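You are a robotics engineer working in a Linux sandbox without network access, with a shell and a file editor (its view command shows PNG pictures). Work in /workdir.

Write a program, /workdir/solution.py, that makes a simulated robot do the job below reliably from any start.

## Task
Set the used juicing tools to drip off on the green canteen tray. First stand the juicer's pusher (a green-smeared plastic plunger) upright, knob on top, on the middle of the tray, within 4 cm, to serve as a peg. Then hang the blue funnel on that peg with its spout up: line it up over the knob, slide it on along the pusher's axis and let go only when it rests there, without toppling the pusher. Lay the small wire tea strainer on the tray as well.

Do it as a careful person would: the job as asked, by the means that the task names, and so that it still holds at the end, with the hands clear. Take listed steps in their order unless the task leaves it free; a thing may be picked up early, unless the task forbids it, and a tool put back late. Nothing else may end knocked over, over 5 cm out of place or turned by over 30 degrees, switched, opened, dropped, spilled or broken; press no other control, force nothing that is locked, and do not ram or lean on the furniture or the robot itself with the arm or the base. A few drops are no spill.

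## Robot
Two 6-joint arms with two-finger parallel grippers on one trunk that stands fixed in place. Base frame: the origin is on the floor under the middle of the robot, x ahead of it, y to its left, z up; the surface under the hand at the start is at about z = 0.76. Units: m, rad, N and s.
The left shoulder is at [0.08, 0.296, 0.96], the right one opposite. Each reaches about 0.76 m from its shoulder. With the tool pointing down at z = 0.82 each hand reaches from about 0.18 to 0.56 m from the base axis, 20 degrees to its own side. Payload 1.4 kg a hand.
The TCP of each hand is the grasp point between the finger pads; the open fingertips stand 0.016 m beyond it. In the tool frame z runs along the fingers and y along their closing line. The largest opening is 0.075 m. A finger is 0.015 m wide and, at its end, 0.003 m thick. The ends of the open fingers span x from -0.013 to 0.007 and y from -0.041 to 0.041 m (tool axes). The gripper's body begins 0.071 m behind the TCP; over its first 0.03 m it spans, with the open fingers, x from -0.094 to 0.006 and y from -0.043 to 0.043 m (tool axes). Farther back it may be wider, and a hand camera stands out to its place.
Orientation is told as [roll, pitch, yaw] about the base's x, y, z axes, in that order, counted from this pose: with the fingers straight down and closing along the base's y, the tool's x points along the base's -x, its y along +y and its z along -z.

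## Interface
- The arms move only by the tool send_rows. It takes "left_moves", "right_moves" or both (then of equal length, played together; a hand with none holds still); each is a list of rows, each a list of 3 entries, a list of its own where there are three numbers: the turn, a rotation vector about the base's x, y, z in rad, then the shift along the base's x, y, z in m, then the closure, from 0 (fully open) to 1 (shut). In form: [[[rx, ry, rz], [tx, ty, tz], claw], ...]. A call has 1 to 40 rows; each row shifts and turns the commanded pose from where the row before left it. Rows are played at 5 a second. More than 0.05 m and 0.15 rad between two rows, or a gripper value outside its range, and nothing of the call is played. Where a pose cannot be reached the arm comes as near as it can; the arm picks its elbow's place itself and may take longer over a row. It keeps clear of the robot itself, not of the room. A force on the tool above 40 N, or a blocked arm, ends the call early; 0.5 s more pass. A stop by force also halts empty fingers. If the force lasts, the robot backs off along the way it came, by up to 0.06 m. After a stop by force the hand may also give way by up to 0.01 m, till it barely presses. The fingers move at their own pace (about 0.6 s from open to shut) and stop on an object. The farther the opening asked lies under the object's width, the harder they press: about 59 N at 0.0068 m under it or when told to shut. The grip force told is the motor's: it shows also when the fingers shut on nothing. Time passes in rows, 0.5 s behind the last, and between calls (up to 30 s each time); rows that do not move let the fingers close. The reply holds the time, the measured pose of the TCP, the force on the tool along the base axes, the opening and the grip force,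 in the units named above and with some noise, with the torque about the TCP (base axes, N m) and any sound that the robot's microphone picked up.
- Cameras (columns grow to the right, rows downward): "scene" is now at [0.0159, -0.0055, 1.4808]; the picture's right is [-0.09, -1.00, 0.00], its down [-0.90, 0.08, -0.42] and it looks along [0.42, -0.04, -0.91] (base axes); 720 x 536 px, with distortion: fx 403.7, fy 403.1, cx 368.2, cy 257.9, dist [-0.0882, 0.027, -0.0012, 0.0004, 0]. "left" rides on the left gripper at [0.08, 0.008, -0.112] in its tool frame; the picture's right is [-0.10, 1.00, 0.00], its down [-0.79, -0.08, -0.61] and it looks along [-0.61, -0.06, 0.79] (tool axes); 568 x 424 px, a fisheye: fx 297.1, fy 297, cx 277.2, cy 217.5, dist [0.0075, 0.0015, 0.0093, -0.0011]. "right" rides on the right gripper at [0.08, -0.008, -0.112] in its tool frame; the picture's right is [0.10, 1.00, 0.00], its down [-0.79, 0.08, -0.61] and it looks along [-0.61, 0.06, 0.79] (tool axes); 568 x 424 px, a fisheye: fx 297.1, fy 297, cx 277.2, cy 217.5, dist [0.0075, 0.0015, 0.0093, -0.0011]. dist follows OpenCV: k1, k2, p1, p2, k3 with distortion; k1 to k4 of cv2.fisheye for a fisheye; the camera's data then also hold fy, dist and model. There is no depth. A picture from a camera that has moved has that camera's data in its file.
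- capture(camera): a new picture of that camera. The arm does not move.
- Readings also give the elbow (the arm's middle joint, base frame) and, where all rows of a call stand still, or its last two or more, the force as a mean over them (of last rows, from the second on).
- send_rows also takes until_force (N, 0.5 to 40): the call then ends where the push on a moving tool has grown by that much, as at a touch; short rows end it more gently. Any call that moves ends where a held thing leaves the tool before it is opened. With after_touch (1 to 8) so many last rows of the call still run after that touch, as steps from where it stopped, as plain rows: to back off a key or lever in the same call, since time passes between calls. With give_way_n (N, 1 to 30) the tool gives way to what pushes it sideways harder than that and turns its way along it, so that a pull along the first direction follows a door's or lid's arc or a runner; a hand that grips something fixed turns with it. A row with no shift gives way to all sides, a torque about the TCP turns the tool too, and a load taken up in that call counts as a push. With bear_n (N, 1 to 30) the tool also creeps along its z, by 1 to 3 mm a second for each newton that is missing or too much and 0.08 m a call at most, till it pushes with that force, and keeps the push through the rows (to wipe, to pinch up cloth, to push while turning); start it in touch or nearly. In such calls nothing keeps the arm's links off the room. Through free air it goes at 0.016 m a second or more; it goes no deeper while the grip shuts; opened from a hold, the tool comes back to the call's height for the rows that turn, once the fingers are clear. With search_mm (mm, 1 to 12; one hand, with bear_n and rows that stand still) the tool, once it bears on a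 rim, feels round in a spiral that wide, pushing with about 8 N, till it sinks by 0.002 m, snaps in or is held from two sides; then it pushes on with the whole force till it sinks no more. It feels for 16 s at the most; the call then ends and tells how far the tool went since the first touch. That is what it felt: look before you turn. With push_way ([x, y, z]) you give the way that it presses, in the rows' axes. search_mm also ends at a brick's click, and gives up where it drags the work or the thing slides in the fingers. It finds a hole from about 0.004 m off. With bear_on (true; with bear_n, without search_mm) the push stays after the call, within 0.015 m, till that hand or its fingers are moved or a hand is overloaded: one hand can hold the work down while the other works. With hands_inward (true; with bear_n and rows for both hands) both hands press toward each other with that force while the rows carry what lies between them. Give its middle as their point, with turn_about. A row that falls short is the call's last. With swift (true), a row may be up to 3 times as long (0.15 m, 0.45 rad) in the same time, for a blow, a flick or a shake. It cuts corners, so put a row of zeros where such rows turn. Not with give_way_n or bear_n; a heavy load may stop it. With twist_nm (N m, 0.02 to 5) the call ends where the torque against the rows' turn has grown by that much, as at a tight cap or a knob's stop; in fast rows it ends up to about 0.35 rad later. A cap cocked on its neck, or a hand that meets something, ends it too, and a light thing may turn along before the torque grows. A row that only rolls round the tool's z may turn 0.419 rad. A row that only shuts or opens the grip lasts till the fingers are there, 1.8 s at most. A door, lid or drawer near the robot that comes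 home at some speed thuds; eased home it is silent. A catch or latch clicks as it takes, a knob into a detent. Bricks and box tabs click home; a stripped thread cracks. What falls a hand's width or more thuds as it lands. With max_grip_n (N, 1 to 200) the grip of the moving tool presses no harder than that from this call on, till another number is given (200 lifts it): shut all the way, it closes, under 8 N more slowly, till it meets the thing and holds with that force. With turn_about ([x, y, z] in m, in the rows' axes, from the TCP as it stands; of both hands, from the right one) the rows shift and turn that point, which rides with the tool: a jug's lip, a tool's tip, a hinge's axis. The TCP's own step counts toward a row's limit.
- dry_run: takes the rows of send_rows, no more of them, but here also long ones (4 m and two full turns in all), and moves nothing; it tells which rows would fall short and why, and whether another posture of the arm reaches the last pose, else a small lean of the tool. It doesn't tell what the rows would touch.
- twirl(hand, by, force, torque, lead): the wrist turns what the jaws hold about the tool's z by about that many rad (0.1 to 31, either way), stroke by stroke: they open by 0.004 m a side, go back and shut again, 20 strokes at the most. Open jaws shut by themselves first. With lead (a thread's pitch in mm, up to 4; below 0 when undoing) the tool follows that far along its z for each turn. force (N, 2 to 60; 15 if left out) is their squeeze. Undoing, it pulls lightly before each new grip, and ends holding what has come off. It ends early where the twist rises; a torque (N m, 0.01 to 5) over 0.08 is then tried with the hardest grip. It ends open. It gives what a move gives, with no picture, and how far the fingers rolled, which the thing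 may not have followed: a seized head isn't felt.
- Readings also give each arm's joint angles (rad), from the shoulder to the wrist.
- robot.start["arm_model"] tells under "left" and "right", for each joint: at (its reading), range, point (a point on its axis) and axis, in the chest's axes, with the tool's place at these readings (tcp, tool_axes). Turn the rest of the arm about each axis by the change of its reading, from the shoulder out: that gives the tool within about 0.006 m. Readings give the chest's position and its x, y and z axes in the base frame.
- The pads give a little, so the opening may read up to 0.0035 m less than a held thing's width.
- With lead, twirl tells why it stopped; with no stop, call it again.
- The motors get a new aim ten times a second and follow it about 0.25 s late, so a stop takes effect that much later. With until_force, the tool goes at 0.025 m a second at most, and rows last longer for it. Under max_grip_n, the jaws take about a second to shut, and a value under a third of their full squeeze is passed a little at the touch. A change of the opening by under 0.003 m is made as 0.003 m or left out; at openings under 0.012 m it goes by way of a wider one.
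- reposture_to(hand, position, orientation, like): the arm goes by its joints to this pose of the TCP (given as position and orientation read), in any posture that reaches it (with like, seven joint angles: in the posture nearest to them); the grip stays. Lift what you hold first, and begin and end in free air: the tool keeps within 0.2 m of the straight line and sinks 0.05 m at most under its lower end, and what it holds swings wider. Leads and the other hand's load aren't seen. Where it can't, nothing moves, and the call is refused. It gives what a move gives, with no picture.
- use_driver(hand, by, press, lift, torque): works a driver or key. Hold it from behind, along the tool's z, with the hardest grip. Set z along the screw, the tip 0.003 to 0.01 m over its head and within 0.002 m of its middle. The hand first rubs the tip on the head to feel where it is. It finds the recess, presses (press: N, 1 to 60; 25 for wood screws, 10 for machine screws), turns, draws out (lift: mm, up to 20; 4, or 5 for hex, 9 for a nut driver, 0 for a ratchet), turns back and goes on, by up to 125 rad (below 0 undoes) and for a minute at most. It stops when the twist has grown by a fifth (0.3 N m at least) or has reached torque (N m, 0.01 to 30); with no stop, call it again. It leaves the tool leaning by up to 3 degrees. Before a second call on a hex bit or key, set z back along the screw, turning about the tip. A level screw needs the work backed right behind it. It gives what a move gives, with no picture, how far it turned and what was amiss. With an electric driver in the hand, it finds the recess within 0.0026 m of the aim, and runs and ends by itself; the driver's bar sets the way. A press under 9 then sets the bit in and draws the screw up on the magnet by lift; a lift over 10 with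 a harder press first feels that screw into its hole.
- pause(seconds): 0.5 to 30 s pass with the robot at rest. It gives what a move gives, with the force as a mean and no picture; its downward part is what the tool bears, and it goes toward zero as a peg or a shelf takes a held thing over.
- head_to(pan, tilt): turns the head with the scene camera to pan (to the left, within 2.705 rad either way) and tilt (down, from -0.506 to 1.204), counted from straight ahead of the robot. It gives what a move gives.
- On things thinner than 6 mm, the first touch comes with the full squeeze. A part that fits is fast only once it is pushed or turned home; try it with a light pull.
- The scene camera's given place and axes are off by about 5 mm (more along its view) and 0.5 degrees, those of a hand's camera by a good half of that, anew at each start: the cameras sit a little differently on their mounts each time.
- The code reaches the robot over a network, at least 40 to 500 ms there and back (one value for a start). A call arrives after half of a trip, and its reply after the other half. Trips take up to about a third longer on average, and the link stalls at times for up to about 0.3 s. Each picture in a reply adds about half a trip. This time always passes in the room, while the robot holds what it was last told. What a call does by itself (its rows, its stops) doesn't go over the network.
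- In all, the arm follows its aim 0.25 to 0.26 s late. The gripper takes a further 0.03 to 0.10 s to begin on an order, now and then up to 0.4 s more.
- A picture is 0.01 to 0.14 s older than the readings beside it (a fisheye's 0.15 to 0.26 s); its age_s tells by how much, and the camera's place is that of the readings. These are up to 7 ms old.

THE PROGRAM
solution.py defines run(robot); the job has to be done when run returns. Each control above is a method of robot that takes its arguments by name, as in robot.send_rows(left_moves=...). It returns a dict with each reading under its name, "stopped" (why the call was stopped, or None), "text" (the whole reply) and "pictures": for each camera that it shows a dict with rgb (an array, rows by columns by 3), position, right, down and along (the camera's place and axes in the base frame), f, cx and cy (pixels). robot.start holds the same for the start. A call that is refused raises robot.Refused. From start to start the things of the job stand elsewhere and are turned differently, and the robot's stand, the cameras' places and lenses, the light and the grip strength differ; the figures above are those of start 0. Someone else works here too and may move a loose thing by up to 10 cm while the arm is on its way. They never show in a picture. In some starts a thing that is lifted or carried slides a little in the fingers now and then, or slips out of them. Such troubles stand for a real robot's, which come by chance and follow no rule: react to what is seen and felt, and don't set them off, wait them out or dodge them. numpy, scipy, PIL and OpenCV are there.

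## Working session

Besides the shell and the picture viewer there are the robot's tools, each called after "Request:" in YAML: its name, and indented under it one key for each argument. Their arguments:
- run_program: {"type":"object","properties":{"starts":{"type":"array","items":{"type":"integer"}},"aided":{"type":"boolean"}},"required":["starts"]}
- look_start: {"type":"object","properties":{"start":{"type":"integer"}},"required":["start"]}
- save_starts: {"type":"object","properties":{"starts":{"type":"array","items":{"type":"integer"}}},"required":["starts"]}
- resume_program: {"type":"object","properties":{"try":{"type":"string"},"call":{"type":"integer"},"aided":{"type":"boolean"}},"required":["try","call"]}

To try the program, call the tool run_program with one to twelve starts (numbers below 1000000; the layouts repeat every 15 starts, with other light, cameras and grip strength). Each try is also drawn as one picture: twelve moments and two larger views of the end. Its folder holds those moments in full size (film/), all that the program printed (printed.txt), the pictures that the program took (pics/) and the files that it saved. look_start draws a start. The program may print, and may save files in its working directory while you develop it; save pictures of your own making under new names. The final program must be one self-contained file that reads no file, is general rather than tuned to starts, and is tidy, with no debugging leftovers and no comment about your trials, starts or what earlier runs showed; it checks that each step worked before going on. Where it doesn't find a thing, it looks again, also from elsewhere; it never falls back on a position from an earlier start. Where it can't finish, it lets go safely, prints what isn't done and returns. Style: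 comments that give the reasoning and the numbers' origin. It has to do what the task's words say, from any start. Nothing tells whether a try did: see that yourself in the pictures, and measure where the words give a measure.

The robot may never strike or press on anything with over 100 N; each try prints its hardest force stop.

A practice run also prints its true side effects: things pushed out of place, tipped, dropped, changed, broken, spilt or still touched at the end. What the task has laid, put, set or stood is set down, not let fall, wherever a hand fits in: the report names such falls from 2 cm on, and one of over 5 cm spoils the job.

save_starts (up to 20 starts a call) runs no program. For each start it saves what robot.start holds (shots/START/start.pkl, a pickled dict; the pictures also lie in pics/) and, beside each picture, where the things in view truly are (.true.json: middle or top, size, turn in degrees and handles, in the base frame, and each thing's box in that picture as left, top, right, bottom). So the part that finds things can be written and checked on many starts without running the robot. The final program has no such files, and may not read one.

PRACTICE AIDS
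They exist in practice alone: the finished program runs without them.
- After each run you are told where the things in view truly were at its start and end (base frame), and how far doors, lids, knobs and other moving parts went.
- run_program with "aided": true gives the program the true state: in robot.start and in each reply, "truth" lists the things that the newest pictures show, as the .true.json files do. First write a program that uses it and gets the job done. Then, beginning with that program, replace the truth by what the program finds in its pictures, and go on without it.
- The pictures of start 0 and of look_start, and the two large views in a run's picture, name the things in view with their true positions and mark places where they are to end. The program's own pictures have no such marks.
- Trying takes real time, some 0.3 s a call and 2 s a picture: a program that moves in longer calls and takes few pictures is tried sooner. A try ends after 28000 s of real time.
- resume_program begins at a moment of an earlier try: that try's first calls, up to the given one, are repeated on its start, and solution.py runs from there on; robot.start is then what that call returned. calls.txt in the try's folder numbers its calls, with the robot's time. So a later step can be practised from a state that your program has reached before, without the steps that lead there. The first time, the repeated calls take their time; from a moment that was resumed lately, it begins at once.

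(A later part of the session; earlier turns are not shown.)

```bash
cd /workdir && sed -n 420,800p solution.py
```

```text
        lines = [sampled(edge, spacing) for finger in self.edges for edge in finger]
        return tuple(map(np.concatenate, zip(*lines)))


# ---------------------------------------------------------------------------------------------
# Seeing: the contours of the shapes are fitted to the edges in the pictures

class View:
    """One picture, with the camera's pose as far as it is known."""

    def __init__(self, picture):
        axes = np.array([picture["right"], picture["down"], picture["along"]], float).T
        axes = Rotation.from_matrix(axes).as_matrix()       # the figures come rounded
        self.pose = self.stated = frame(picture["position"], axes)
        self.things = {}    # those that may hide one another
        self.likenesses = {}
        self.lens = np.array([[picture["f"], 0, picture["cx"]],
                              [0, picture["fy"], picture["cy"]], [0, 0, 1]], float)
        self.dist = np.array(picture["dist"], float)
        self.fisheye = picture["model"] == "fisheye"
        # Steel and robot are grey, so they give the camera's colour cast.  However warm or cold
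        # that is, their green stays about midway between red and blue, unlike a coloured thing's.
        rgb = picture["rgb"].astype(np.float32) / 255
        top, (red, green, blue) = rgb.max(2), cv2.split(rgb)
        grey = rgb[(np.abs((red + blue) / 2 - green) < 0.15 * green) & (top > 0.15) & (top < 0.9)]
        if len(grey):
            rgb = np.clip(rgb / np.median(grey / grey.mean(1, keepdims=True), axis=0), 0, 1)
        rgb = cv2.GaussianBlur(rgb, (0, 0), 0.6)
        self.hsv = cv2.cvtColor(rgb, cv2.COLOR_RGB2HSV)
        # Lightness counts less than colour: reflections change it most.
        self.lab = cv2.cvtColor(rgb, cv2.COLOR_RGB2Lab) * np.float32([0.6, 1, 1])
        self.usable = cv2.erode((top > 0).astype(np.uint8), np.ones((5, 5)), borderValue=0)

    @property
    def position(self):
        return self.pose[:3, 3]

    def colour(self, low_hue, high_hue, saturation):
        """Where the hue (degrees) is in this range, and the picture is bright enough to tell."""
        h, s, v = cv2.split(self.hsv)
        return np.float32((h > low_hue) & (h < high_hue) & (s > saturation) & (v > 0.12))

    def likeness_at(self, kind, points):
        """How much the picture looks like this kind of thing at the points, from 0 to 1."""
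        if kind not in self.likenesses:
            self.likenesses[kind] = kind.likeness(self) * self.usable
        return read(self.likenesses[kind], self.project(np.array(points, ndmin=3)),
                    cv2.BORDER_CONSTANT)

    def project(self, points):
        x, y, z = np.moveaxis((points - self.position) @ self.pose[:3, :3], -1, 0)
        k = self.dist
        if self.fisheye:
            radius = np.hypot(x, y) + 1e-12
            angle = np.arctan2(radius, z)
            scale = angle * np.polyval([*k[::-1], 1], np.minimum(angle, 1.4) ** 2) / radius
            u, v = x * scale, y * scale
        else:
            x, y = x / np.maximum(z, 1e-3), y / np.maximum(z, 1e-3)
            square = x * x + y * y
            scale = np.polyval([k[4], k[1], k[0], 1], np.minimum(square, 2))
            u = x * scale + 2 * k[2] * x * y + k[3] * (square + 2 * x * x)
            v = y * scale + 2 * k[3] * x * y + k[2] * (square + 2 * y * y)
        return np.stack([u, v], -1) * self.lens[[0, 1], [0, 1]] + self.lens[:2, 2]

    def rays(self, pixels):
        undistort = cv2.fisheye.undistortPoints if self.fisheye else cv2.undistortPoints
        flat = undistort(np.reshape(pixels, (-1, 1, 2)).astype(float), self.lens, self.dist)
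        rays = np.c_[flat[:, 0], np.ones(len(flat))] @ self.pose[:3, :3].T
        return rays / norm(rays, axis=1)[:, None]

    def at_height(self, pixels, z):
        rays = self.rays(pixels)
        return self.position + rays * ((z - self.position[2]) / rays[:, 2:])

    def mask_fingers(self, fingers):
        """Leave out what the fingers hide, with a margin of 4 pixels."""
        for edges in fingers.edges:
            corners = self.project(placed(fingers.pose, np.concatenate(edges)))
            hull = cv2.convexHull(corners.round().astype(np.int32))
            cv2.fillConvexPoly(self.usable, hull, 0)
            cv2.polylines(self.usable, [hull], True, 0, 8)

    def mask_balls(self, balls):
        """Leave out what these balls hide."""
        for ball in balls:
            way = ball[:3] - self.position
            if way @ self.pose[:3, 2] > 1.5 * ball[3]:
                across = np.linalg.svd(way[None])[2][1:]
                rim = self.project(ball[:3] + ring(ball[3], 0, 12)[:, :2] @ across)
                cv2.fillConvexPoly(self.usable, rim.round().astype(np.int32), 0)

    def outline(self, thing):
        """The thing's contour in view: points (own frame), pixels, outward normals (picture)."""
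        metres_per_pixel = norm(thing.position - self.position) / self.lens[0, 0]
        eye = placed(inv(thing.pose), self.position)
        points, ways = thing.contour(eye, np.clip(2.5 * metres_per_pixel, 0.002, 0.004))
        pixels = self.project(placed(thing.pose, points))
        ways = self.project(placed(thing.pose, points + 1e-4 * ways)) - pixels
        normals = np.c_[-ways[:, 1], ways[:, 0]] / (norm(ways, axis=1)[:, None] + 1e-12)
        seen = read(self.usable, pixels[None], cv2.BORDER_CONSTANT)[0] > 0
        for solid in self.things.values():
            if isinstance(solid, Turned) and solid is not thing:
                back = inv(solid.pose)
                seen &= ~solid.hides(placed(back @ thing.pose, points), placed(back, self.position))
        return points[seen], pixels[seen], normals[seen]

    def contrast(self, thing, pixels, normals):
        """How strongly the picture shows a contour of the thing across the normals there."""
        def fall(inner, outer):
            change = (read(self.lab, pixels + inner * normals)
                      - read(self.lab, pixels + outer * normals))
            return norm(change, axis=-1) if thing.tint is None else change @ thing.tint

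        if thing.wires:     # a wire is brighter or darker than both its sides
            scale = self.lens[0, 0] / norm(thing.position - self.position)
            return np.max([fall(0, -half) + fall(0, half) - fall(-half, half)
                           for half in 1 + scale * np.array(thing.wires)], axis=0) / 2
        return np.maximum(fall(-0.6, 0.6), 0)

    def best_shift(self, thing, span):
        """The shift (pixels, up to span) that lays the contour best on the picture, and the
        match there: 0 for no edge at all, towards 1 for a sharp one all along."""
        _, pixels, normals = self.outline(thing)
        if len(pixels) == 0:
            return np.zeros(2), 0.0
        steps = 1.5 * np.arange(-(span // 1.5), span // 1.5 + 1)
        shifts, stride = grid(steps, steps), 1 + len(pixels) // 150
        moved, normals = pixels[::stride] + shifts[:, None], normals[::stride]
        # An edge that crosses the contour is no evidence for it.
        strength = np.maximum(self.contrast(thing, moved, normals)
                              - self.contrast(Thing, moved, normals[:, ::-1] * [1, -1]), 0)
        # A contrast of 2, a little above the grain, counts half; under 30 points prove little.
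        match = (strength / (strength + 2)).sum(1) / max(len(normals), 30)
        best = np.argmax(match * (1 - 0.15 * (norm(shifts, axis=1) / (span + 1)) ** 2))
        return shifts[best], match[best]

    def match(self, thing):
        return self.best_shift(thing, 0)[1]

    def find_edges(self, thing, reach):
        """For each contour point the best edge within reach (pixels), and a weight for it.

        Over a long reach single points go astray, so the contour is first shifted as a whole.
        """
        points, pixels, normals = self.outline(thing)
        if len(points) == 0:
            return points, pixels, normals, np.zeros(0)
        belief = 1
        if reach > 8:
            shift, match = self.best_shift(thing, reach)
            pixels, reach, belief = pixels + shift, reach // 4 + 1, match > thing.least_match
        offsets = np.arange(-reach - 0.5, reach + 0.6, 0.5)
        across = pixels + offsets[:, None, None] * normals
        along = normals[:, ::-1] * [1, -1]
        strength = np.mean([self.contrast(thing, across + k * along, normals)
                            for k in (-1.5, 0, 1.5)], axis=0)
        before, here, after = strength[:-2], strength[1:-1], strength[2:]
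        weight = belief * here / (here + 3) * ((here > before) & (here >= after))
        best = (weight * np.exp(-0.7 * (offsets[1:-1, None] / reach) ** 2)).argmax(0)
        pick = best, np.arange(len(points))
        summit = 0.25 * (before - after) / np.minimum(before - 2 * here + after, -1e-6)
        offset = offsets[best + 1] + np.clip(summit[pick], -0.25, 0.25)
        return points, pixels + offset[:, None] * normals, normals, weight[pick]


def read(image, pixels, border=cv2.BORDER_REPLICATE):
    return cv2.remap(image, pixels.astype(np.float32), None, cv2.INTER_LINEAR, borderMode=border)


def slack(shift, height, tilt, spin):
    """How far a pose may be off: level, in height (m), in tilt and round the vertical (deg).
    It is kept as the stiffness of a spring that holds the pose."""
    spread = np.r_[shift, shift, height, np.array([tilt, tilt, spin]) * DEG]
    return np.diag(np.maximum(spread, 1e-5) ** -2)


def carried(thing):
    """The slack of a thing in the hand: that of the arm's readings, as given."""
    return slack(0.008, 0.008, 4, 0 if thing.round else 4)


def pinched(thing, tool):
    """The slack of a thing between the pads, which can slide and swing only along them."""
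    axes = tool[:3, :3].T
    lever = np.cross(np.eye(3), thing.position - tool[:3, 3])
    at_tool = np.block([[axes, axes @ lever], [0 * axes, axes]])
    spread = np.r_[0.004, 0.001, 0.004, 2 * DEG, 4 * DEG, 2 * DEG]
    return at_tool.T @ np.diag(spread ** -2) @ at_tool


def align(pairs, free, reaches=(7, 5, 3, 3, 2)):
    """Correct the poses of the views and things in free (each with its slack) by least squares,
    so that for every (view, thing) of pairs the contour lies on the edges."""
    column = {body: slice(6 * i, 6 * i + 6) for i, body in enumerate(free)}
    expected = {body: body.pose for body in free}
    stiffness = block_diag(*free.values())
    for reach in reaches:
        matches = [(view, thing, *view.find_edges(thing, reach)) for view, thing in pairs]
        for _ in range(3):
            normal = stiffness.copy()
            pull = stiffness @ np.concatenate([step_between(b.pose, expected[b]) for b in free])
            for view, thing, points, edges, normals, weight in matches:
                world = placed(thing.pose, points)
                probes = view.project(world + 1e-5 * np.eye(4, 3)[:, None])
                across = ((probes - edges) * normals).sum(2)
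                miss, slope = across[3], (across[:3] - across[3]).T / 1e-5
                jacobian = np.zeros((len(points), len(pull)))
                for body, sign in ((thing, 1), (view, -1)):
                    if body in free:
                        moment = np.cross(world - body.position, slope)
                        jacobian[:, column[body]] = sign * np.c_[slope, moment]
                # Edges far from the contour belong to something else (Cauchy weights).
                trust = weight ** 2 / (1 + (3 * miss / reach) ** 2)
                normal += jacobian.T @ (jacobian * trust[:, None])
                pull -= jacobian.T @ (trust * miss)
            change = np.linalg.solve(normal, pull)
            for body in free:
                body.pose = stepped(body.pose, change[column[body]])


def align_best(body, starts, pairs, free, reaches):
    """Align from each of these poses of one body, and keep the outcome that matches best.
    The first is the expected one, which wins unless another is better by more than the grain
    of a picture accounts for (0.04)."""
    before, outcomes = {each: each.pose for each in free}, []
    for start in starts:
        for each, pose in (before | {body: start}).items():
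            each.pose = pose
        align(pairs, free, reaches)
        outcomes.append((sum(view.match(thing) for view, thing in pairs) - 0.04 * bool(outcomes),
                         {each: each.pose for each in free}))
    for each, pose in max(outcomes, key=lambda outcome: outcome[0])[1].items():
        each.pose = pose


def slide_onto_edges(view, thing, span):
    """Shift the thing level to where its contour fits the picture best; returns the match."""
    shift, match = view.best_shift(thing, span)
    middle = placed(thing.pose, thing.middle)
    thing.pose = shifted(thing.pose, view.at_height(view.project(middle) + shift, middle[2])[0]
                         - middle)
    return match


def largest_patch(mask):
    """The pixels of the largest connected patch of a mask, small gaps closed."""
    mask = cv2.morphologyEx(mask.astype(np.uint8), cv2.MORPH_OPEN, np.ones((3, 3)))
    mask = cv2.morphologyEx(mask, cv2.MORPH_CLOSE, np.ones((5, 5)))
    count, labels, stats, _ = cv2.connectedComponentsWithStats(mask)
    if count < 2:
        return np.zeros((0, 2))
    return np.argwhere(labels == 1 + stats[1:, cv2.CC_STAT_AREA].argmax())[:, ::-1]


def find_tray(view):
    pixels = largest_patch(Tray.likeness(view))
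    if len(pixels) < 3000:      # the tray covers some 25000 pixels of the head camera's picture
        return None
    points = view.at_height(pixels, COUNTER_Z + 0.02)
    middle, sides, angle = cv2.minAreaRect(points[:, :2].astype(np.float32))
    heading = ((angle + 90 * (sides[0] > sides[1]) + 90) % 180 - 90) * DEG
    tray = Tray(frame([*middle, COUNTER_Z], turn(heading * UP)))
    align([(view, tray)], {tray: slack(0.05, 0, 0, 10)}, (30, 30, 15, 8, 8, 4, 3))
    return tray if view.match(tray) > tray.sure_match else None


def find_fences(view, tray):
    """Boxes that the arms keep out of, or none if the juicer does not show.  The job needs
    nothing behind the tray, where the cups stand, or right of it, where the sealer is."""
    # The juicer stands left of the tray and is told by its green lid, whose skirt is 0.15 m up.
    # It is sought only there, since tray and floor take on that green where they are overexposed.
    (x, y), skirt, region = tray.position[:2], COUNTER_Z + 0.15, np.zeros_like(view.usable)
    corners = view.project(grid([0.25, 0.9], [y + 0.3, y + 0.8], [skirt]))
    cv2.fillConvexPoly(region, cv2.convexHull(corners.astype(np.int32)), 1)
    lid = largest_patch(Pusher.likeness(view) * region)
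    if len(lid) < 3000:         # it covers some 10000 pixels
        return []
    lid_x, lid_y = view.at_height(lid, skirt)[:, :2].min(0)
    return [[(lid_x - 0.02, lid_y - 0.02, 0), (lid_x + 0.3, lid_y + 0.2, COUNTER_Z + 0.24)],
            [(x + 0.195, -1, 0), (2, y + 0.2, 1.15)],
            [(x - 0.14, -1, 0), (2, y - 0.24, 1.18)],
            [(0, 0.56, 0), (2, 2, 2)],                  # the partition on the left
            [(-1, -1, 0), (0.14, 1, 0.86)]]             # the robot's own stand


def candidates(views, kind, height, boxes):
    """The places within the arms' reach where the views show most of this kind of thing's look.

    Each picture is spread out on a level plane at the height of the thing's middle.  There the
    thing lies at the same place in all of them, while taller and lower things do not.  Places
    deep in the boxes are left out.
    """
    cell = 0.004
    xs, ys = np.arange(0.14, 0.86, cell), np.arange(-0.45, 0.6, cell)
    points = grid(xs, ys, [height]).reshape(len(xs), len(ys), 3)
    plan = sum(view.likeness_at(kind, points) for view in views)
    blob = (cv2.GaussianBlur(plan, (0, 0), 0.6 * kind.size / cell)
            - cv2.GaussianBlur(plan, (0, 0), 1.4 * kind.size / cell))
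    peaks = (blob == cv2.dilate(blob, np.ones((9, 9)))) & (blob > 0.05)
    points = points[peaks][np.argsort(-blob[peaks])]
    cores = np.array(boxes) + [[0.05, 0.05, 0], [-0.05, -0.05, 0]]
    return points[gaps_to_boxes(points, cores) > 0][:6]


# ---------------------------------------------------------------------------------------------
# Planning: which poses the arm reaches, and how near it comes to other things

def hand_balls(opening):
    """The gripper as balls (x, y, z, radius) in the tool frame, after its given measures."""
    balls = [(0.088, 0, -0.12, 0.026), (0.05, 0, -0.125, 0.016), (0.02, 0, -0.13, 0.016),  # camera
             (-0.044, 0, -0.125, 0.042), (-0.044, 0, -0.167, 0.042)]                    # motors
    for side in (1, -1):
        balls += [(x, side * 0.025, -0.092, 0.026) for x in (-0.07, -0.044, -0.018)]
        finger = [(-0.002, 0.002, 0.012, 0.004), (-0.008, 0.002, 0.003, 0.006),
                  (0.004, 0.002, 0.009, 0.005), (0.002, 0.003, -0.005, 0.007),
                  (-0.016, 0.003, -0.009, 0.007), (-0.001, 0.005, -0.022, 0.01),
                  (-0.025, 0.003, -0.024, 0.01), (-0.008, 0.009, -0.048, 0.017),
                  (-0.04, 0.006, -0.05, 0.017)]
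        balls += [(x, side * (y + opening / 2), z, r) for x, y, z, r in finger]
    return np.array(balls)


def opening_for(width):
    """The fingers come in with 14 mm to spare on either side, or 10 mm round a thick body."""
    return min(width + 0.028, 0.069)


def backed_off(poses, up, back):
    """The tool's poses moved up and back, though never across the fingers: what lies between
    them when they are open stays untouched."""
    poses = np.array(poses)
    across, along = poses[..., :3, 1], poses[..., :3, 2]
    way = np.multiply.outer(up, UP) - back * along * [1, 1, 0]
    poses[..., :3, 3] += way - across * (way * across).sum(-1, keepdims=True)
    return poses


class Arm:
    """Joint 1 turns an upright plane and joints 2 to 4 swing in it.  The axes of joints 5 and 6
    meet in the wrist, which lies in that plane too, so a pose gives the posture directly."""
    # With less reach to spare the elbow is nearly straight (under 0.43 rad).  Then the joints'
    # friction reads as a large force, and the arm no longer follows its aim.
    least_spare = 0.012

    def __init__(self, start, side):
        model, chest = start["arm_model"][side], np.array(start["chest position"])
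        real = [0, 1, 3, 4, 5, 6]       # the third of the seven joints is a dummy
        points, axis = np.array(model["point"])[real] + chest, np.array(model["axis"][6])
        tool = frame(model["tcp"] + chest, np.transpose(model["tool_axes"]))
        wrist = points[5] + axis * ((points[4] - points[5]) @ axis)
        self.base = np.r_[points[0, :2], points[1, 2]]
        self.lengths = norm(np.diff([self.base, *points[1:4], wrist], axis=0), axis=1)
        self.wrist = placed(inv(tool), wrist)
        ranges, at = np.array(model["range"])[real[1:]], np.array(model["at"])[real[1:]]
        self.half_ranges = np.diff(ranges)[:, 0] / 2
        self.centres = self.posture(tool[None])[1][0] + ranges.mean(1) - at
        self.centres[3:] = 0            # the wrist's joints turn equally far either way

    def posture(self, poses):
        """Shoulder, elbow, joint 4 and wrist; the angles of joints 2 to 6; the reach to spare."""
        offset, upper, fore, neck = self.lengths
        x, _, z, wrist = np.moveaxis(poses[:, :3] @ frame(self.wrist), -1, 0)
        out = (wrist - self.base) * [1, 1, 0]
        out /= norm(out, axis=1)[:, None]

        def way(dip):
            return out * np.cos(dip)[:, None] - UP * np.sin(dip)[:, None]

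        def dip_of(vector):
            return np.arctan2(-vector[:, 2], (vector * out).sum(1))

        shoulder, knuckle = self.base + offset * out, wrist - neck * way(dip_of(z))
        span = norm(knuckle - shoulder, axis=1)
        bend = np.arccos(np.clip((span ** 2 - upper ** 2 - fore ** 2) / (2 * upper * fore), -1, 1))
        dip = dip_of(knuckle - shoulder) - np.arctan2(fore * np.sin(bend),
                                                      upper + fore * np.cos(bend))
        swing = np.arcsin(np.clip(np.cross(out, z)[:, 2], -1, 1))
        roll = np.arccos(np.clip((x * way(dip_of(z) + np.pi / 2)).sum(1), -1, 1))
        return (np.stack([shoulder, shoulder + upper * way(dip), knuckle, wrist], 1),
                np.c_[dip, bend, dip_of(z) - dip - bend, swing, roll], upper + fore - span)
```

```bash
cd /workdir && grep -n "^# The hands" solution.py; awk '/^def find_route/,/^# The hands/' solution.py; cat src/f_scene.py | grep -v "^\s*\(dbg\|record\)("
```

```text
874:# The hands
def find_route(start, goal, passable, carrying):
    """The cheapest way start - via - via - goal whose legs are all passable, or None.

    The vias lie above the ends or nearer to the robot.  There the tool keeps its orientation, or
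    leans farther out, or points ahead, from where the wrist turns either way within its range.
    While a thing is carried, height costs much, and so does a swerve towards the counter's
    front edge: the thing should not fall far if it slips.
    """
    def cost(a, b):
        way, turning = (b - a)[..., :3, 3], norm((b - a)[..., :3, :3], axis=(-2, -1))
        beyond = ((a + b) / 2 - np.minimum(start, goal))[..., :3, 3]
        risk = np.maximum(beyond[..., 2], 0) + 3 * np.maximum(-beyond[..., 0], 0)
        return (norm(way, axis=-1) + 0.07 * turning
                + 20 * carrying * risk * norm(way[..., :2], axis=-1))

    def vias(end):
        level = np.cross(end[:3, 2] - 0.1 * end[:3, 0], UP)
        leaned = turn(20 * DEG * level / norm(level)) @ end[:3, :3]
        shifts = grid([0, -0.05, -0.11], [0, 0.05, -0.05], [0, 0.03, 0.07, 0.12, 0.17])
        poses = [frame(end[:3, 3] + shift, axes) for shift in shifts
                 for axes in (end[:3, :3], leaned, tool_axes(0, 25 * DEG))]
        return np.reshape([pose for pose in poses if passable(end, pose)], (-1, 4, 4))

    if passable(start, goal) and not carrying:
        return [goal]
    firsts, lasts = vias(start), vias(goal)
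    costs = cost(start, firsts)[:, None] + cost(firsts[:, None], lasts) + cost(lasts, goal)
    for i, j in zip(*np.unravel_index(np.argsort(costs, axis=None), costs.shape)):
        if passable(firsts[i], lasts[j]):
            return [firsts[i], lasts[j], goal]
    return None


# ---------------------------------------------------------------------------------------------
# The hands
# ---------------------------------------------------------------------------------------------
# What is known about the counter

class Scene:
    """The things and the obstacles, in the frame that the head camera sets."""

    def __init__(self, robot, hands):
        self.robot, self.hands = robot, hands
        self.head_error = np.eye(4)
        self.things = {}    # by kind
        self.fallen = set()     # kinds that have slipped out and have not been set down since
        self.boxes = []

    def resting(self, thing):
        """The slack of a thing at rest: level, unless it has fallen over or against something."""
        askew = thing.toppled or (
            type(thing) in self.fallen
            and Room(self.boxes, self.all_but(thing)).gaps(thing.cloud()).min() < 0.01)
        return slack(0.01, 0.008 * askew, 6 * askew, 0 if thing.round else 5)

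    def other(self, hand):
        return self.hands[hand is self.hands[0]]

    def view(self, owner=None):
        """A new picture from a hand's camera or else the head's, with the robot masked out."""
        if owner:
            view = owner.view()
        else:
            view = View(self.robot.capture(camera="scene")["pictures"]["scene"])
            view.pose = view.stated @ self.head_error
        return self.prepare(view, owner)

    def prepare(self, view, owner):
        for hand in self.hands:
            if hand is owner:
                hand.mask_gripper(view)
            else:
                view.mask_balls(hand.body() * [1, 1, 1, 1.15])
        view.things = self.things
        return view

    def all_but(self, thing, base=None):
        """The things that are in the way when one is moved to a base.  A peg is not; a rim is."""
        return [other for other in self.things.values()
                if other is not thing and (other is not base or type(base) is Tray)]

    def room(self, hand, thing, base=None):
        """What the hand has to keep clear of with that thing, the other arm included."""
        other = self.other(hand).body()
        boxes = np.stack([other[:, :3] - other[:, 3:], other[:, :3] + other[:, 3:]], 1)
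        return Room([*self.boxes, *boxes], self.all_but(thing, base))

    def survey(self, kinds):
        """Look for these kinds of things with all three cameras; returns those not found."""
        self.head_error = np.eye(4)     # carried on from fit to fit, the errors would drift
        for hand in self.hands:
            hand.error = np.eye(4)
        head, *lookouts = views = [self.view(owner) for owner in (None, *self.hands)]
        trays = [tray for tray in (find_tray(head), self.things.get(Tray)) if tray]
        if trays and not self.boxes:
            self.boxes = find_fences(head, trays[0])
        if not self.boxes:
            return kinds
        tray = self.things[Tray] = max(trays, key=head.match)
        # The tray's rim, which all cameras see, tells where each of them truly is.  Their slack
        # is as given: some degrees on the arms, 5 mm and half a degree on the head.
        free = {view: slack(0.01, 0.01, 3, 3) for view in lookouts}
        align([(view, tray) for view in lookouts], free, (45, 45, 20, 8, 8, 4))
        free |= {head: slack(0.005, 0.008, 0.5, 0.5), tray: slack(0.02, 0, 0, 5)}
        align([(view, tray) for view in views], free, (5, 3))
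        missing = [kind for kind in kinds if not self.find(kind, views)]
        free = {thing: self.resting(thing) for thing in self.things.values()} | free
        align(list(product(views, self.things.values())), free, (12, 6, 4, 3, 2))
        self.head_error = inv(head.stated) @ head.pose
        for hand, view in zip(self.hands, lookouts):
            with suppress(Setback):
                hand.adopt(view)
        return missing

    def find(self, kind, views):
        """Confirm the thing where it was last, or else search the counter for it."""
        def weigh(thing):
            pairs = [(view, thing) for view in views]
            align(pairs, {thing: self.resting(thing)}, (10, 5, 3, 2))
            if kind is Strainer:        # the rim fits whichever way the faint handle points
                thing.pose = max(thing.pose @ np.array(spun(np.eye(4), 3)),
                                 key=lambda pose: sum(view.match(kind(pose)) for view in views))
                align(pairs, {thing: self.resting(thing)}, (5, 3, 2))
            return thing.evidence(views)

        def best_guess(point, rests):
            z = COUNTER_Z + Tray.floor * (self.things[Tray].margin([point]) > 0)
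            guesses = [(view, kind(shifted(rest, [*point[:2], z])))
                       for view in views for rest in rests]
            matches = [slide_onto_edges(view, guess, 12) for view, guess in guesses]
            return guesses[np.argmax(matches)][1]

        thing, funnel = self.things.get(kind), self.things.get(Funnel)
        if kind is Pusher and funnel and funnel.hangs:      # which hides most of it
            thing = Pusher(frame([*funnel.position[:2], COUNTER_Z + Tray.floor]))
            weigh(thing)
        elif thing is None or weigh(thing) < 0.75:          # chance has only one try here
            self.things.pop(kind, None)
            guesses = [best_guess(point, rests) for rests in kind.rests() for point in candidates(
                views, kind, COUNTER_Z + placed(rests[0], kind.middle)[2], self.boxes)]
            evidence = [weigh(guess) for guess in guesses]
            if max(evidence, default=0) < 1:
                return False
            thing = guesses[np.argmax(evidence)]
        self.things[kind] = thing
        return True

    def watch(self, hand, thing):
        """Measure the hand against the thing that it is about to take, if that is still there."""
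        view, expected = self.view(hand), thing.position
        free = {view: slack(0.005, 0.005, 1.5, 1.5), thing: self.resting(thing)}
        # The arm's error may have changed by 0.03 m on the way, some 70 pixels from here.  Wire
        # is taken from farther off, and is too faint to be told from chance edges over that span.
        align_best(thing, thing.lookalikes(), [(view, thing), (view, self.things[Tray])], free,
                   (36 if thing.wires else 72, 12, 6, 4, 3, 2))
        if view.match(thing) < thing.sure_match:
            del self.things[type(thing)]
            raise Setback(f"the {thing.name} is not where it was")
        if norm(thing.position - expected) > 0.03:      # the plan's room no longer holds
            raise Setback(f"the {thing.name} lies differently")
        hand.adopt(view)

    def find_in_hand(self, hand, view):
        """Fit the load in the picture of the hand's camera.  It may have slid in the fingers,
        and a pinch lets it swing about the closing line most easily."""
        load = hand.load
        if not hand.holds:
            raise Setback(f"the {load.name} has slipped out of the fingers")
        swung = [hand.pose @ frame(axes=turn([0, swing * DEG, 0])) @ inv(hand.grip)
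                 for swing in sorted(range(-48, 49, 8), key=abs)]
        for slides in ([0], [0.012, 0.024, 0.036]):     # the long search only if need be
            align_best(load, [shifted(pose, -slide * UP) for slide in slides for pose in swung],
                       [(view, load)], {load: pinched(load, hand.pose)}, (24, 12, 6, 4, 3, 2))
            if view.match(load) > 0.75 * load.sure_match:   # from so near, small faults show
                return hand.adopt(view)
        load.pose = hand.pose @ inv(hand.grip)
        raise Setback(f"the {load.name} does not sit in the fingers as it should")

    def check_tray(self, head):
        """The hands' cameras find their own places by the tray, so only the head's can tell if
        that has been moved.  What stands on it has then gone along."""
        tray = self.things[Tray]
        found = tray.at(tray.pose)
        align([(head, found)], {found: slack(0.05, 0, 0, 10)}, (60, 30, 15, 8, 4, 3))
        if found.off(tray.pose) > 0.01 and head.match(found) > head.match(tray):
            motion = found.pose @ inv(tray.pose)
            for thing in [t for t in self.things.values() if tray.margin([t.position]) > 0]:
                thing.pose = motion @ thing.pose
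            raise Setback("the tray has been moved")

    def follow(self, hand, base):
        """Measure the load in the hand, and both against the tray and what it is to rest on."""
        load, tray, other = hand.load, self.things[Tray], self.other(hand)
        own, head, witness = views = [self.view(owner) for owner in (hand, None, other)]
        self.find_in_hand(hand, own)
        self.check_tray(head)
        free = {own: slack(0.008, 0.008, 1.5, 1.5), witness: slack(0.004, 0.004, 1, 1)}
        if load.wires or load.toppled:
            # From afar wire is too faint and what lies under the hand is hidden, so the hand's
            # camera has to find its own place.  The arm's error may have changed by 0.025 m on
            # the way, which is much from so near.
            marks = [(own, self.things[kind]) for kind in (Tray, Funnel) if kind in self.things]
            align_best(own, around(own.pose, 0.015), [*marks, (witness, tray)], free,
                       (45, 30, 18, 8, 4))
            load.pose = own.pose @ inv(hand.mount) @ inv(hand.grip)
        else:   # the base joins in later: a wide search would go astray on the half hidden peg
            align([(view, thing) for view in views for thing in (tray, load)],
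                  free | {load: carried(load)}, (30, 18, 8))
        things = {load: carried(load), tray: slack(0.005, 0, 0, 1), base: slack(0.002, 0, 0, 1)}
        align([(view, thing) for view in views for thing in things], free | things, (5, 3, 2))
        hand.adopt(own)
        other.adopt(witness)
        if max(view.match(base) for view in views) < 0.3:       # more than chance edges give
            raise Setback(f"the {base.name} is not where it was")
```

```bash
cd /workdir && cp solution.py /tmp/solution_035.py && grep -n "dbg\|record(\|open(\|pickle" solution.py; python3 -m pyflakes solution.py 2>&1 | head; sed -n '/def lower/,/def set_opening/p' solution.py
```

```text
python3.13: No module named pyflakes
    def lower(self, drop, doubt):
        """Lower the load till it rests, which should be after drop, give or take doubt (m).

        The force reading is too rough for things this light.  But once the load rests, the tool
        stays behind its aim by 2 mm more with every step of 2 mm.  The joints also stick and
        slip by some 3 mm, so a touch that comes too early has to show twice as clearly.  A load
        that gives way in the fingers hides all that; then twice the friction's force ends it.
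        """
        expected, lags = self.pose[2, 3] - drop, []
        self.nudge(-max(drop - doubt, 0) * UP)
        for _ in range(15 + round(doubt / 0.001)):
            lags.append(self.reading[2, 3] - self.aim[2, 3])
            steps = 3 if self.pose[2, 3] < expected + 0.007 else 6
            behind = lags[-1] - max(lags[:-steps], default=np.inf)
            if rests := behind > 0.0015 * steps or self.force[2] > 14:
                break
            self.nudge(-0.002 * UP)
        # Take the push off, or the hand would jerk down on letting go.  0.002 m keep the load down.
        self.nudge(max(lags[-1] - lags[0] - 0.002, 0.003) * UP)
        return rests

    def set_opening(self, opening):
```

Request:
run_program:
  starts: [125,126,127,128,129,130,131,132,133,134,135,136]

```text
start 125: the program ran to its end; ended at 254 s after 183 calls; force stops 0; side effects: none; picture: runs/035_start125/film.png
truly, at the start (base frame, m): juicer pusher middle [0.67, 0.2, 0.833], turned 9.0 degrees; serving tray top [0.44, -0.09, 0.764], turned -90.0 degrees; funnel middle [0.426, 0.241, 0.822], turned 177.0 degrees; tea strainer middle [0.3, 0.26, 0.784], turned -90.0 degrees; pulp lump middle [0.405, 0.421, 0.792], turned 99.0 degrees; canteen tray middle [0.44, -0.09, 0.771], turned -90.0 degrees; pulp box middle [0.406, 0.417, 0.805], turned -90.0 degrees; right juicer latch middle [0.489, 0.333, 0.89], turned to 0.0 degrees (shut 0.0, open 28.0); pulp lump middle [0.408, 0.429, 0.78], turned -89.0 degrees; juicer lid middle [0.512, 0.417, 0.947], turned -90.0 degrees; sealer drawer middle [0.366, -0.462, 0.822], slid to 0.0 (shut 0.0, open 0.125); cup sealer middle [0.402, -0.457, 0.97], turned -90.0 degrees; juicer middle [0.534, 0.417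, 0.835], turned -90.0 degrees; juicer strainer middle [0.54, 0.411, 0.889], turned -90.0 degrees; tool drawer middle [0.438, 0.25, 0.647], slid to 0.0 (shut 0.0, open 0.34); plastic cup middle [0.541, 0.554, 0.823], turned 110.0 degrees
truly, at the end (base frame, m): juicer pusher middle [0.442, -0.095, 0.837], turned 9.0 degrees; serving tray top [0.44, -0.09, 0.764], turned -90.0 degrees; funnel middle [0.443, -0.084, 0.914], turned 77.0 degrees; tea strainer middle [0.413, 0.044, 0.788], turned -2.0 degrees; juicer lid middle [0.512, 0.417, 0.947], turned -90.0 degrees; film roll middle [0.406, -0.462, 1.152], turned to -0.0 degrees (shut 0.0, open 360.0); right juicer latch middle [0.489, 0.333, 0.89], turned to 0.0 degrees (shut 0.0, open 28.0); sealer plate middle [0.391, -0.462, 0.944], slid to -0.0 (shut 0.0, open 0.026); cup sealer middle [0.402, -0.457, 0.97], turned -90.0 degrees; pulp lump middle [0.408, 0.401, 0.795], turned 160.0 degrees; pulp lump middle [0.405, 0.421, 0.792], turned 99.0 degrees; pulp box middle [0.406, 0.417, 0.805], turned -90.0 degrees; left juicer latch middle [0.489, 0.501, 0.89], turned to 0.0 degrees (shut 0.0, open 28.0); pulp lump middle [0.409, 0.4, 0.779], turned -39.0 degrees; sealer power switch middle [0.336, -0.547, 1.006], turned to -10.0 degrees (shut -10.0, open 10.0); pulp lump middle [0.408, 0.429, 0.78], turned -89.0 degrees
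truly, parts that move: right juicer latch turns from 0 (shut) to 28 (open) degrees: 0 at the start, 0 to 0 on the way, 0 at the end; sealer drawer slides from 0 (shut) to 125 (open) mm: 0 at the start, 0 to 0 on the way, 0 at the end; tool drawer slides from 0 (shut) to 340 (open) mm: 0 at the start, 0 to 0 on the way, 0 at the end; film roll turns from 0 (shut) to 360 (open) degrees: -0 at the start, -0 to -0 on the way, -0 at the end; left juicer latch turns from 0 (shut) to 28 (open) degrees: 0 at the start, 0 to 0 on the way, 0 at the end; sealer power switch turns from -10 (shut) to 10 (open) degrees: -10 at the start, -10 to -10 on the way, -10 at the end; sealer plate slides from 0 (shut) to 26 (open) mm: -0 at the start, -0 to -0 on the way, -0 at the end; golden syrup bottle flip lid turns from 0 (shut) to 150 (open) degrees: -0 at the start, -0 to -0 on the way, -0 at the end
Done: all three tools are on the tray.

start 126: the program ran to its end; ended at 454 s after 240 calls; force stops 0; side effects: none; picture: runs/035_start126/film.png
truly, at the start (base frame, m): juicer pusher middle [0.736, 0.2, 0.833], turned 17.0 degrees; serving tray top [0.49, -0.09, 0.764], turned -90.0 degrees; funnel middle [0.508, 0.229, 0.822], turned -32.0 degrees; tea strainer middle [0.329, 0.365, 0.784], turned -93.0 degrees; canteen tray middle [0.49, -0.09, 0.771], turned -90.0 degrees; pulp box middle [0.456, 0.417, 0.805], turned -90.0 degrees; pulp lump middle [0.458, 0.429, 0.78], turned -89.0 degrees; right juicer latch middle [0.539, 0.333, 0.89], turned to 0.0 degrees (shut 0.0, open 28.0); sealer drawer middle [0.416, -0.462, 0.822], slid to 0.0 (shut 0.0, open 0.125); sealer plate middle [0.441, -0.462, 0.944], slid to -0.0 (shut 0.0, open 0.026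); cup sealer middle [0.452, -0.457, 0.97], turned -90.0 degrees; juicer lid middle [0.562, 0.417, 0.947], turned -90.0 degrees; juicer middle [0.584, 0.417, 0.835], turned -90.0 degrees; tool drawer middle [0.488, 0.25, 0.647], slid to 0.0 (shut 0.0, open 0.34); juicer strainer middle [0.59, 0.411, 0.889], turned -90.0 degrees; left juicer latch middle [0.539, 0.501, 0.89], turned to 0.0 degrees (shut 0.0, open 28.0)
truly, at the end (base frame, m): juicer pusher middle [0.496, -0.096, 0.837], turned 17.0 degrees; serving tray top [0.49, -0.09, 0.764], turned -90.0 degrees; funnel middle [0.497, -0.106, 0.914], turned -80.0 degrees; tea strainer middle [0.455, 0.022, 0.788], turned 30.0 degrees; film roll middle [0.456, -0.462, 1.152], turned to -0.0 degrees (shut 0.0, open 360.0); sealer plate middle [0.441, -0.462, 0.944], slid to -0.0 (shut 0.0, open 0.026); cup sealer middle [0.452, -0.457, 0.97], turned -90.0 degrees; sealer power switch middle [0.386, -0.547, 1.006], turned to -10.0 degrees (shut -10.0, open 10.0); right juicer latch middle [0.539, 0.333, 0.89], turned to 0.0 degrees (shut 0.0, open 28.0); juicer lid middle [0.562, 0.417, 0.947], turned -90.0 degrees; pulp lump middle [0.458, 0.401, 0.795], turned 160.0 degrees; pulp lump middle [0.455, 0.421, 0.792], turned 99.0 degrees; pulp box middle [0.456, 0.417, 0.805], turned -90.0 degrees; pulp lump middle [0.459, 0.4, 0.779], turned -38.0 degrees; pulp lump middle [0.458, 0.429, 0.78], turned -89.0 degrees; pulp lump middle [0.488, 0.399, 0.789], turned -108.0 degrees
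truly, parts that move: right juicer latch turns from 0 (shut) to 28 (open) degrees: 0 at the start, 0 to 0 on the way, 0 at the end; sealer drawer slides from 0 (shut) to 125 (open) mm: 0 at the start, 0 to 0 on the way, 0 at the end; sealer plate slides from 0 (shut) to 26 (open) mm: -0 at the start, -0 to -0 on the way, -0 at the end; tool drawer slides from 0 (shut) to 340 (open) mm: 0 at the start, 0 to 0 on the way, 0 at the end; left juicer latch turns from 0 (shut) to 28 (open) degrees: 0 at the start, 0 to 0 on the way, 0 at the end; film roll turns from 0 (shut) to 360 (open) degrees: -0 at the start, -0 to -0 on the way, -0 at the end; sealer power switch turns from -10 (shut) to 10 (open) degrees: -10 at the start, -10 to -10 on the way, -10 at the end; golden syrup bottle flip lid turns from 0 (shut) to 150 (open) degrees: -0 at the start, -0 to -0 on the way, -0 at the end
Could not lay the strainer on the tray yet: the strainer is not where it was
Done: all three tools are on the tray.

start 127: the program ran to its end; ended at 364 s after 215 calls; force stops 0; side effects: none; picture: runs/035_start127/film.png
truly, at the start (base frame, m): juicer pusher middle [0.517, 0.143, 0.833], turned -174.0 degrees; serving tray top [0.39, -0.19, 0.764], turned -90.0 degrees; funnel middle [0.362, 0.147, 0.822], turned 86.0 degrees; tea strainer middle [0.25, 0.16, 0.784], turned -90.0 degrees; canteen tray middle [0.39, -0.19, 0.771], turned -90.0 degrees; yellow power lead middle [0.395, 0.58, 1.003]; left juicer latch middle [0.439, 0.401, 0.89], turned to 0.0 degrees (shut 0.0, open 28.0); juicer lid middle [0.462, 0.317, 0.947], turned -90.0 degrees; cup sealer middle [0.352, -0.557, 0.97], turned -90.0 degrees; sealer drawer middle [0.316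, -0.562, 0.822], slid to 0.0 (shut 0.0, open 0.125); pulp lump middle [0.355, 0.321, 0.792], turned 99.0 degrees; pulp box middle [0.356, 0.317, 0.805], turned -90.0 degrees; pulp lump middle [0.358, 0.329, 0.78], turned -89.0 degrees; pulp lump middle [0.358, 0.301, 0.795], turned 160.0 degrees; juicer strainer middle [0.49, 0.311, 0.889], turned -90.0 degrees; plastic cup middle [0.491, 0.454, 0.823], turned 110.0 degrees
truly, at the end (base frame, m): juicer pusher middle [0.394, -0.195, 0.837], turned 95.0 degrees; serving tray top [0.39, -0.19, 0.764], turned -90.0 degrees; funnel middle [0.395, -0.185, 0.914], turned 75.0 degrees; tea strainer middle [0.363, -0.072, 0.788], turned 15.0 degrees; juicer lid middle [0.462, 0.317, 0.947], turned -90.0 degrees; left juicer latch middle [0.439, 0.401, 0.89], turned to 0.0 degrees (shut 0.0, open 28.0); yellow power lead middle [0.395, 0.58, 1.003]; right juicer latch middle [0.439, 0.233, 0.89], turned to 0.0 degrees (shut 0.0, open 28.0); pulp box middle [0.356, 0.317, 0.805], turned -90.0 degrees; juicer strainer middle [0.49, 0.311, 0.889], turned -90.0 degrees; pulp lump middle [0.355, 0.321, 0.792], turned 99.0 degrees; pulp lump middle [0.358, 0.3, 0.795], turned 160.0 degrees; pulp lump middle [0.358, 0.329, 0.78], turned -88.0 degrees; juicer middle [0.484, 0.317, 0.835], turned -90.0 degrees; canteen tray middle [0.39, -0.19, 0.771], turned -90.0 degrees; film roll middle [0.356, -0.562, 1.152], turned to -0.0 degrees (shut 0.0, open 360.0)
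truly, parts that move: left juicer latch turns from 0 (shut) to 28 (open) degrees: 0 at the start, 0 to 0 on the way, 0 at the end; sealer drawer slides from 0 (shut) to 125 (open) mm: 0 at the start, 0 to 0 on the way, 0 at the end; right juicer latch turns from 0 (shut) to 28 (open) degrees: 0 at the start, 0 to 0 on the way, 0 at the end; film roll turns from 0 (shut) to 360 (open) degrees: -0 at the start, -0 to -0 on the way, -0 at the end; sealer plate slides from 0 (shut) to 26 (open) mm: -0 at the start, -0 to -0 on the way, -0 at the end; golden syrup bottle flip lid turns from 0 (shut) to 150 (open) degrees: -0 at the start, -0 to -0 on the way, -0 at the end; tool drawer slides from 0 (shut) to 340 (open) mm: 0 at the start, 0 to 0 on the way, 0 at the end
Done: all three tools are on the tray.

start 128: the program ran to its end; ended at 408 s after 229 calls; force stops 0; side effects: none; picture: runs/035_start128/film.png
truly, at the start (base frame, m): juicer pusher middle [0.568, 0.108, 0.833], turned 56.0 degrees; serving tray top [0.39, -0.19, 0.764], turned -90.0 degrees; funnel middle [0.374, 0.157, 0.822], turned 3.0 degrees; tea strainer middle [0.25, 0.16, 0.784], turned -90.0 degrees; canteen tray middle [0.39, -0.19, 0.771], turned -90.0 degrees; yellow power lead middle [0.395, 0.58, 1.003]; left juicer latch middle [0.439, 0.401, 0.89], turned to 0.0 degrees (shut 0.0, open 28.0); juicer lid middle [0.462, 0.317, 0.947], turned -90.0 degrees; cup sealer middle [0.352, -0.557, 0.97], turned -90.0 degrees; sealer drawer middle [0.316, -0.562, 0.822], slid to 0.0 (shut 0.0, open 0.125); pulp lump middle [0.355, 0.321, 0.792], turned 99.0 degrees; pulp box middle [0.356, 0.317, 0.805], turned -90.0 degrees; pulp lump middle [0.358,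 0.329, 0.78], turned -89.0 degrees; pulp lump middle [0.358, 0.301, 0.795], turned 160.0 degrees; juicer strainer middle [0.49, 0.311, 0.889], turned -90.0 degrees; plastic cup middle [0.491, 0.454, 0.823], turned 110.0 degrees
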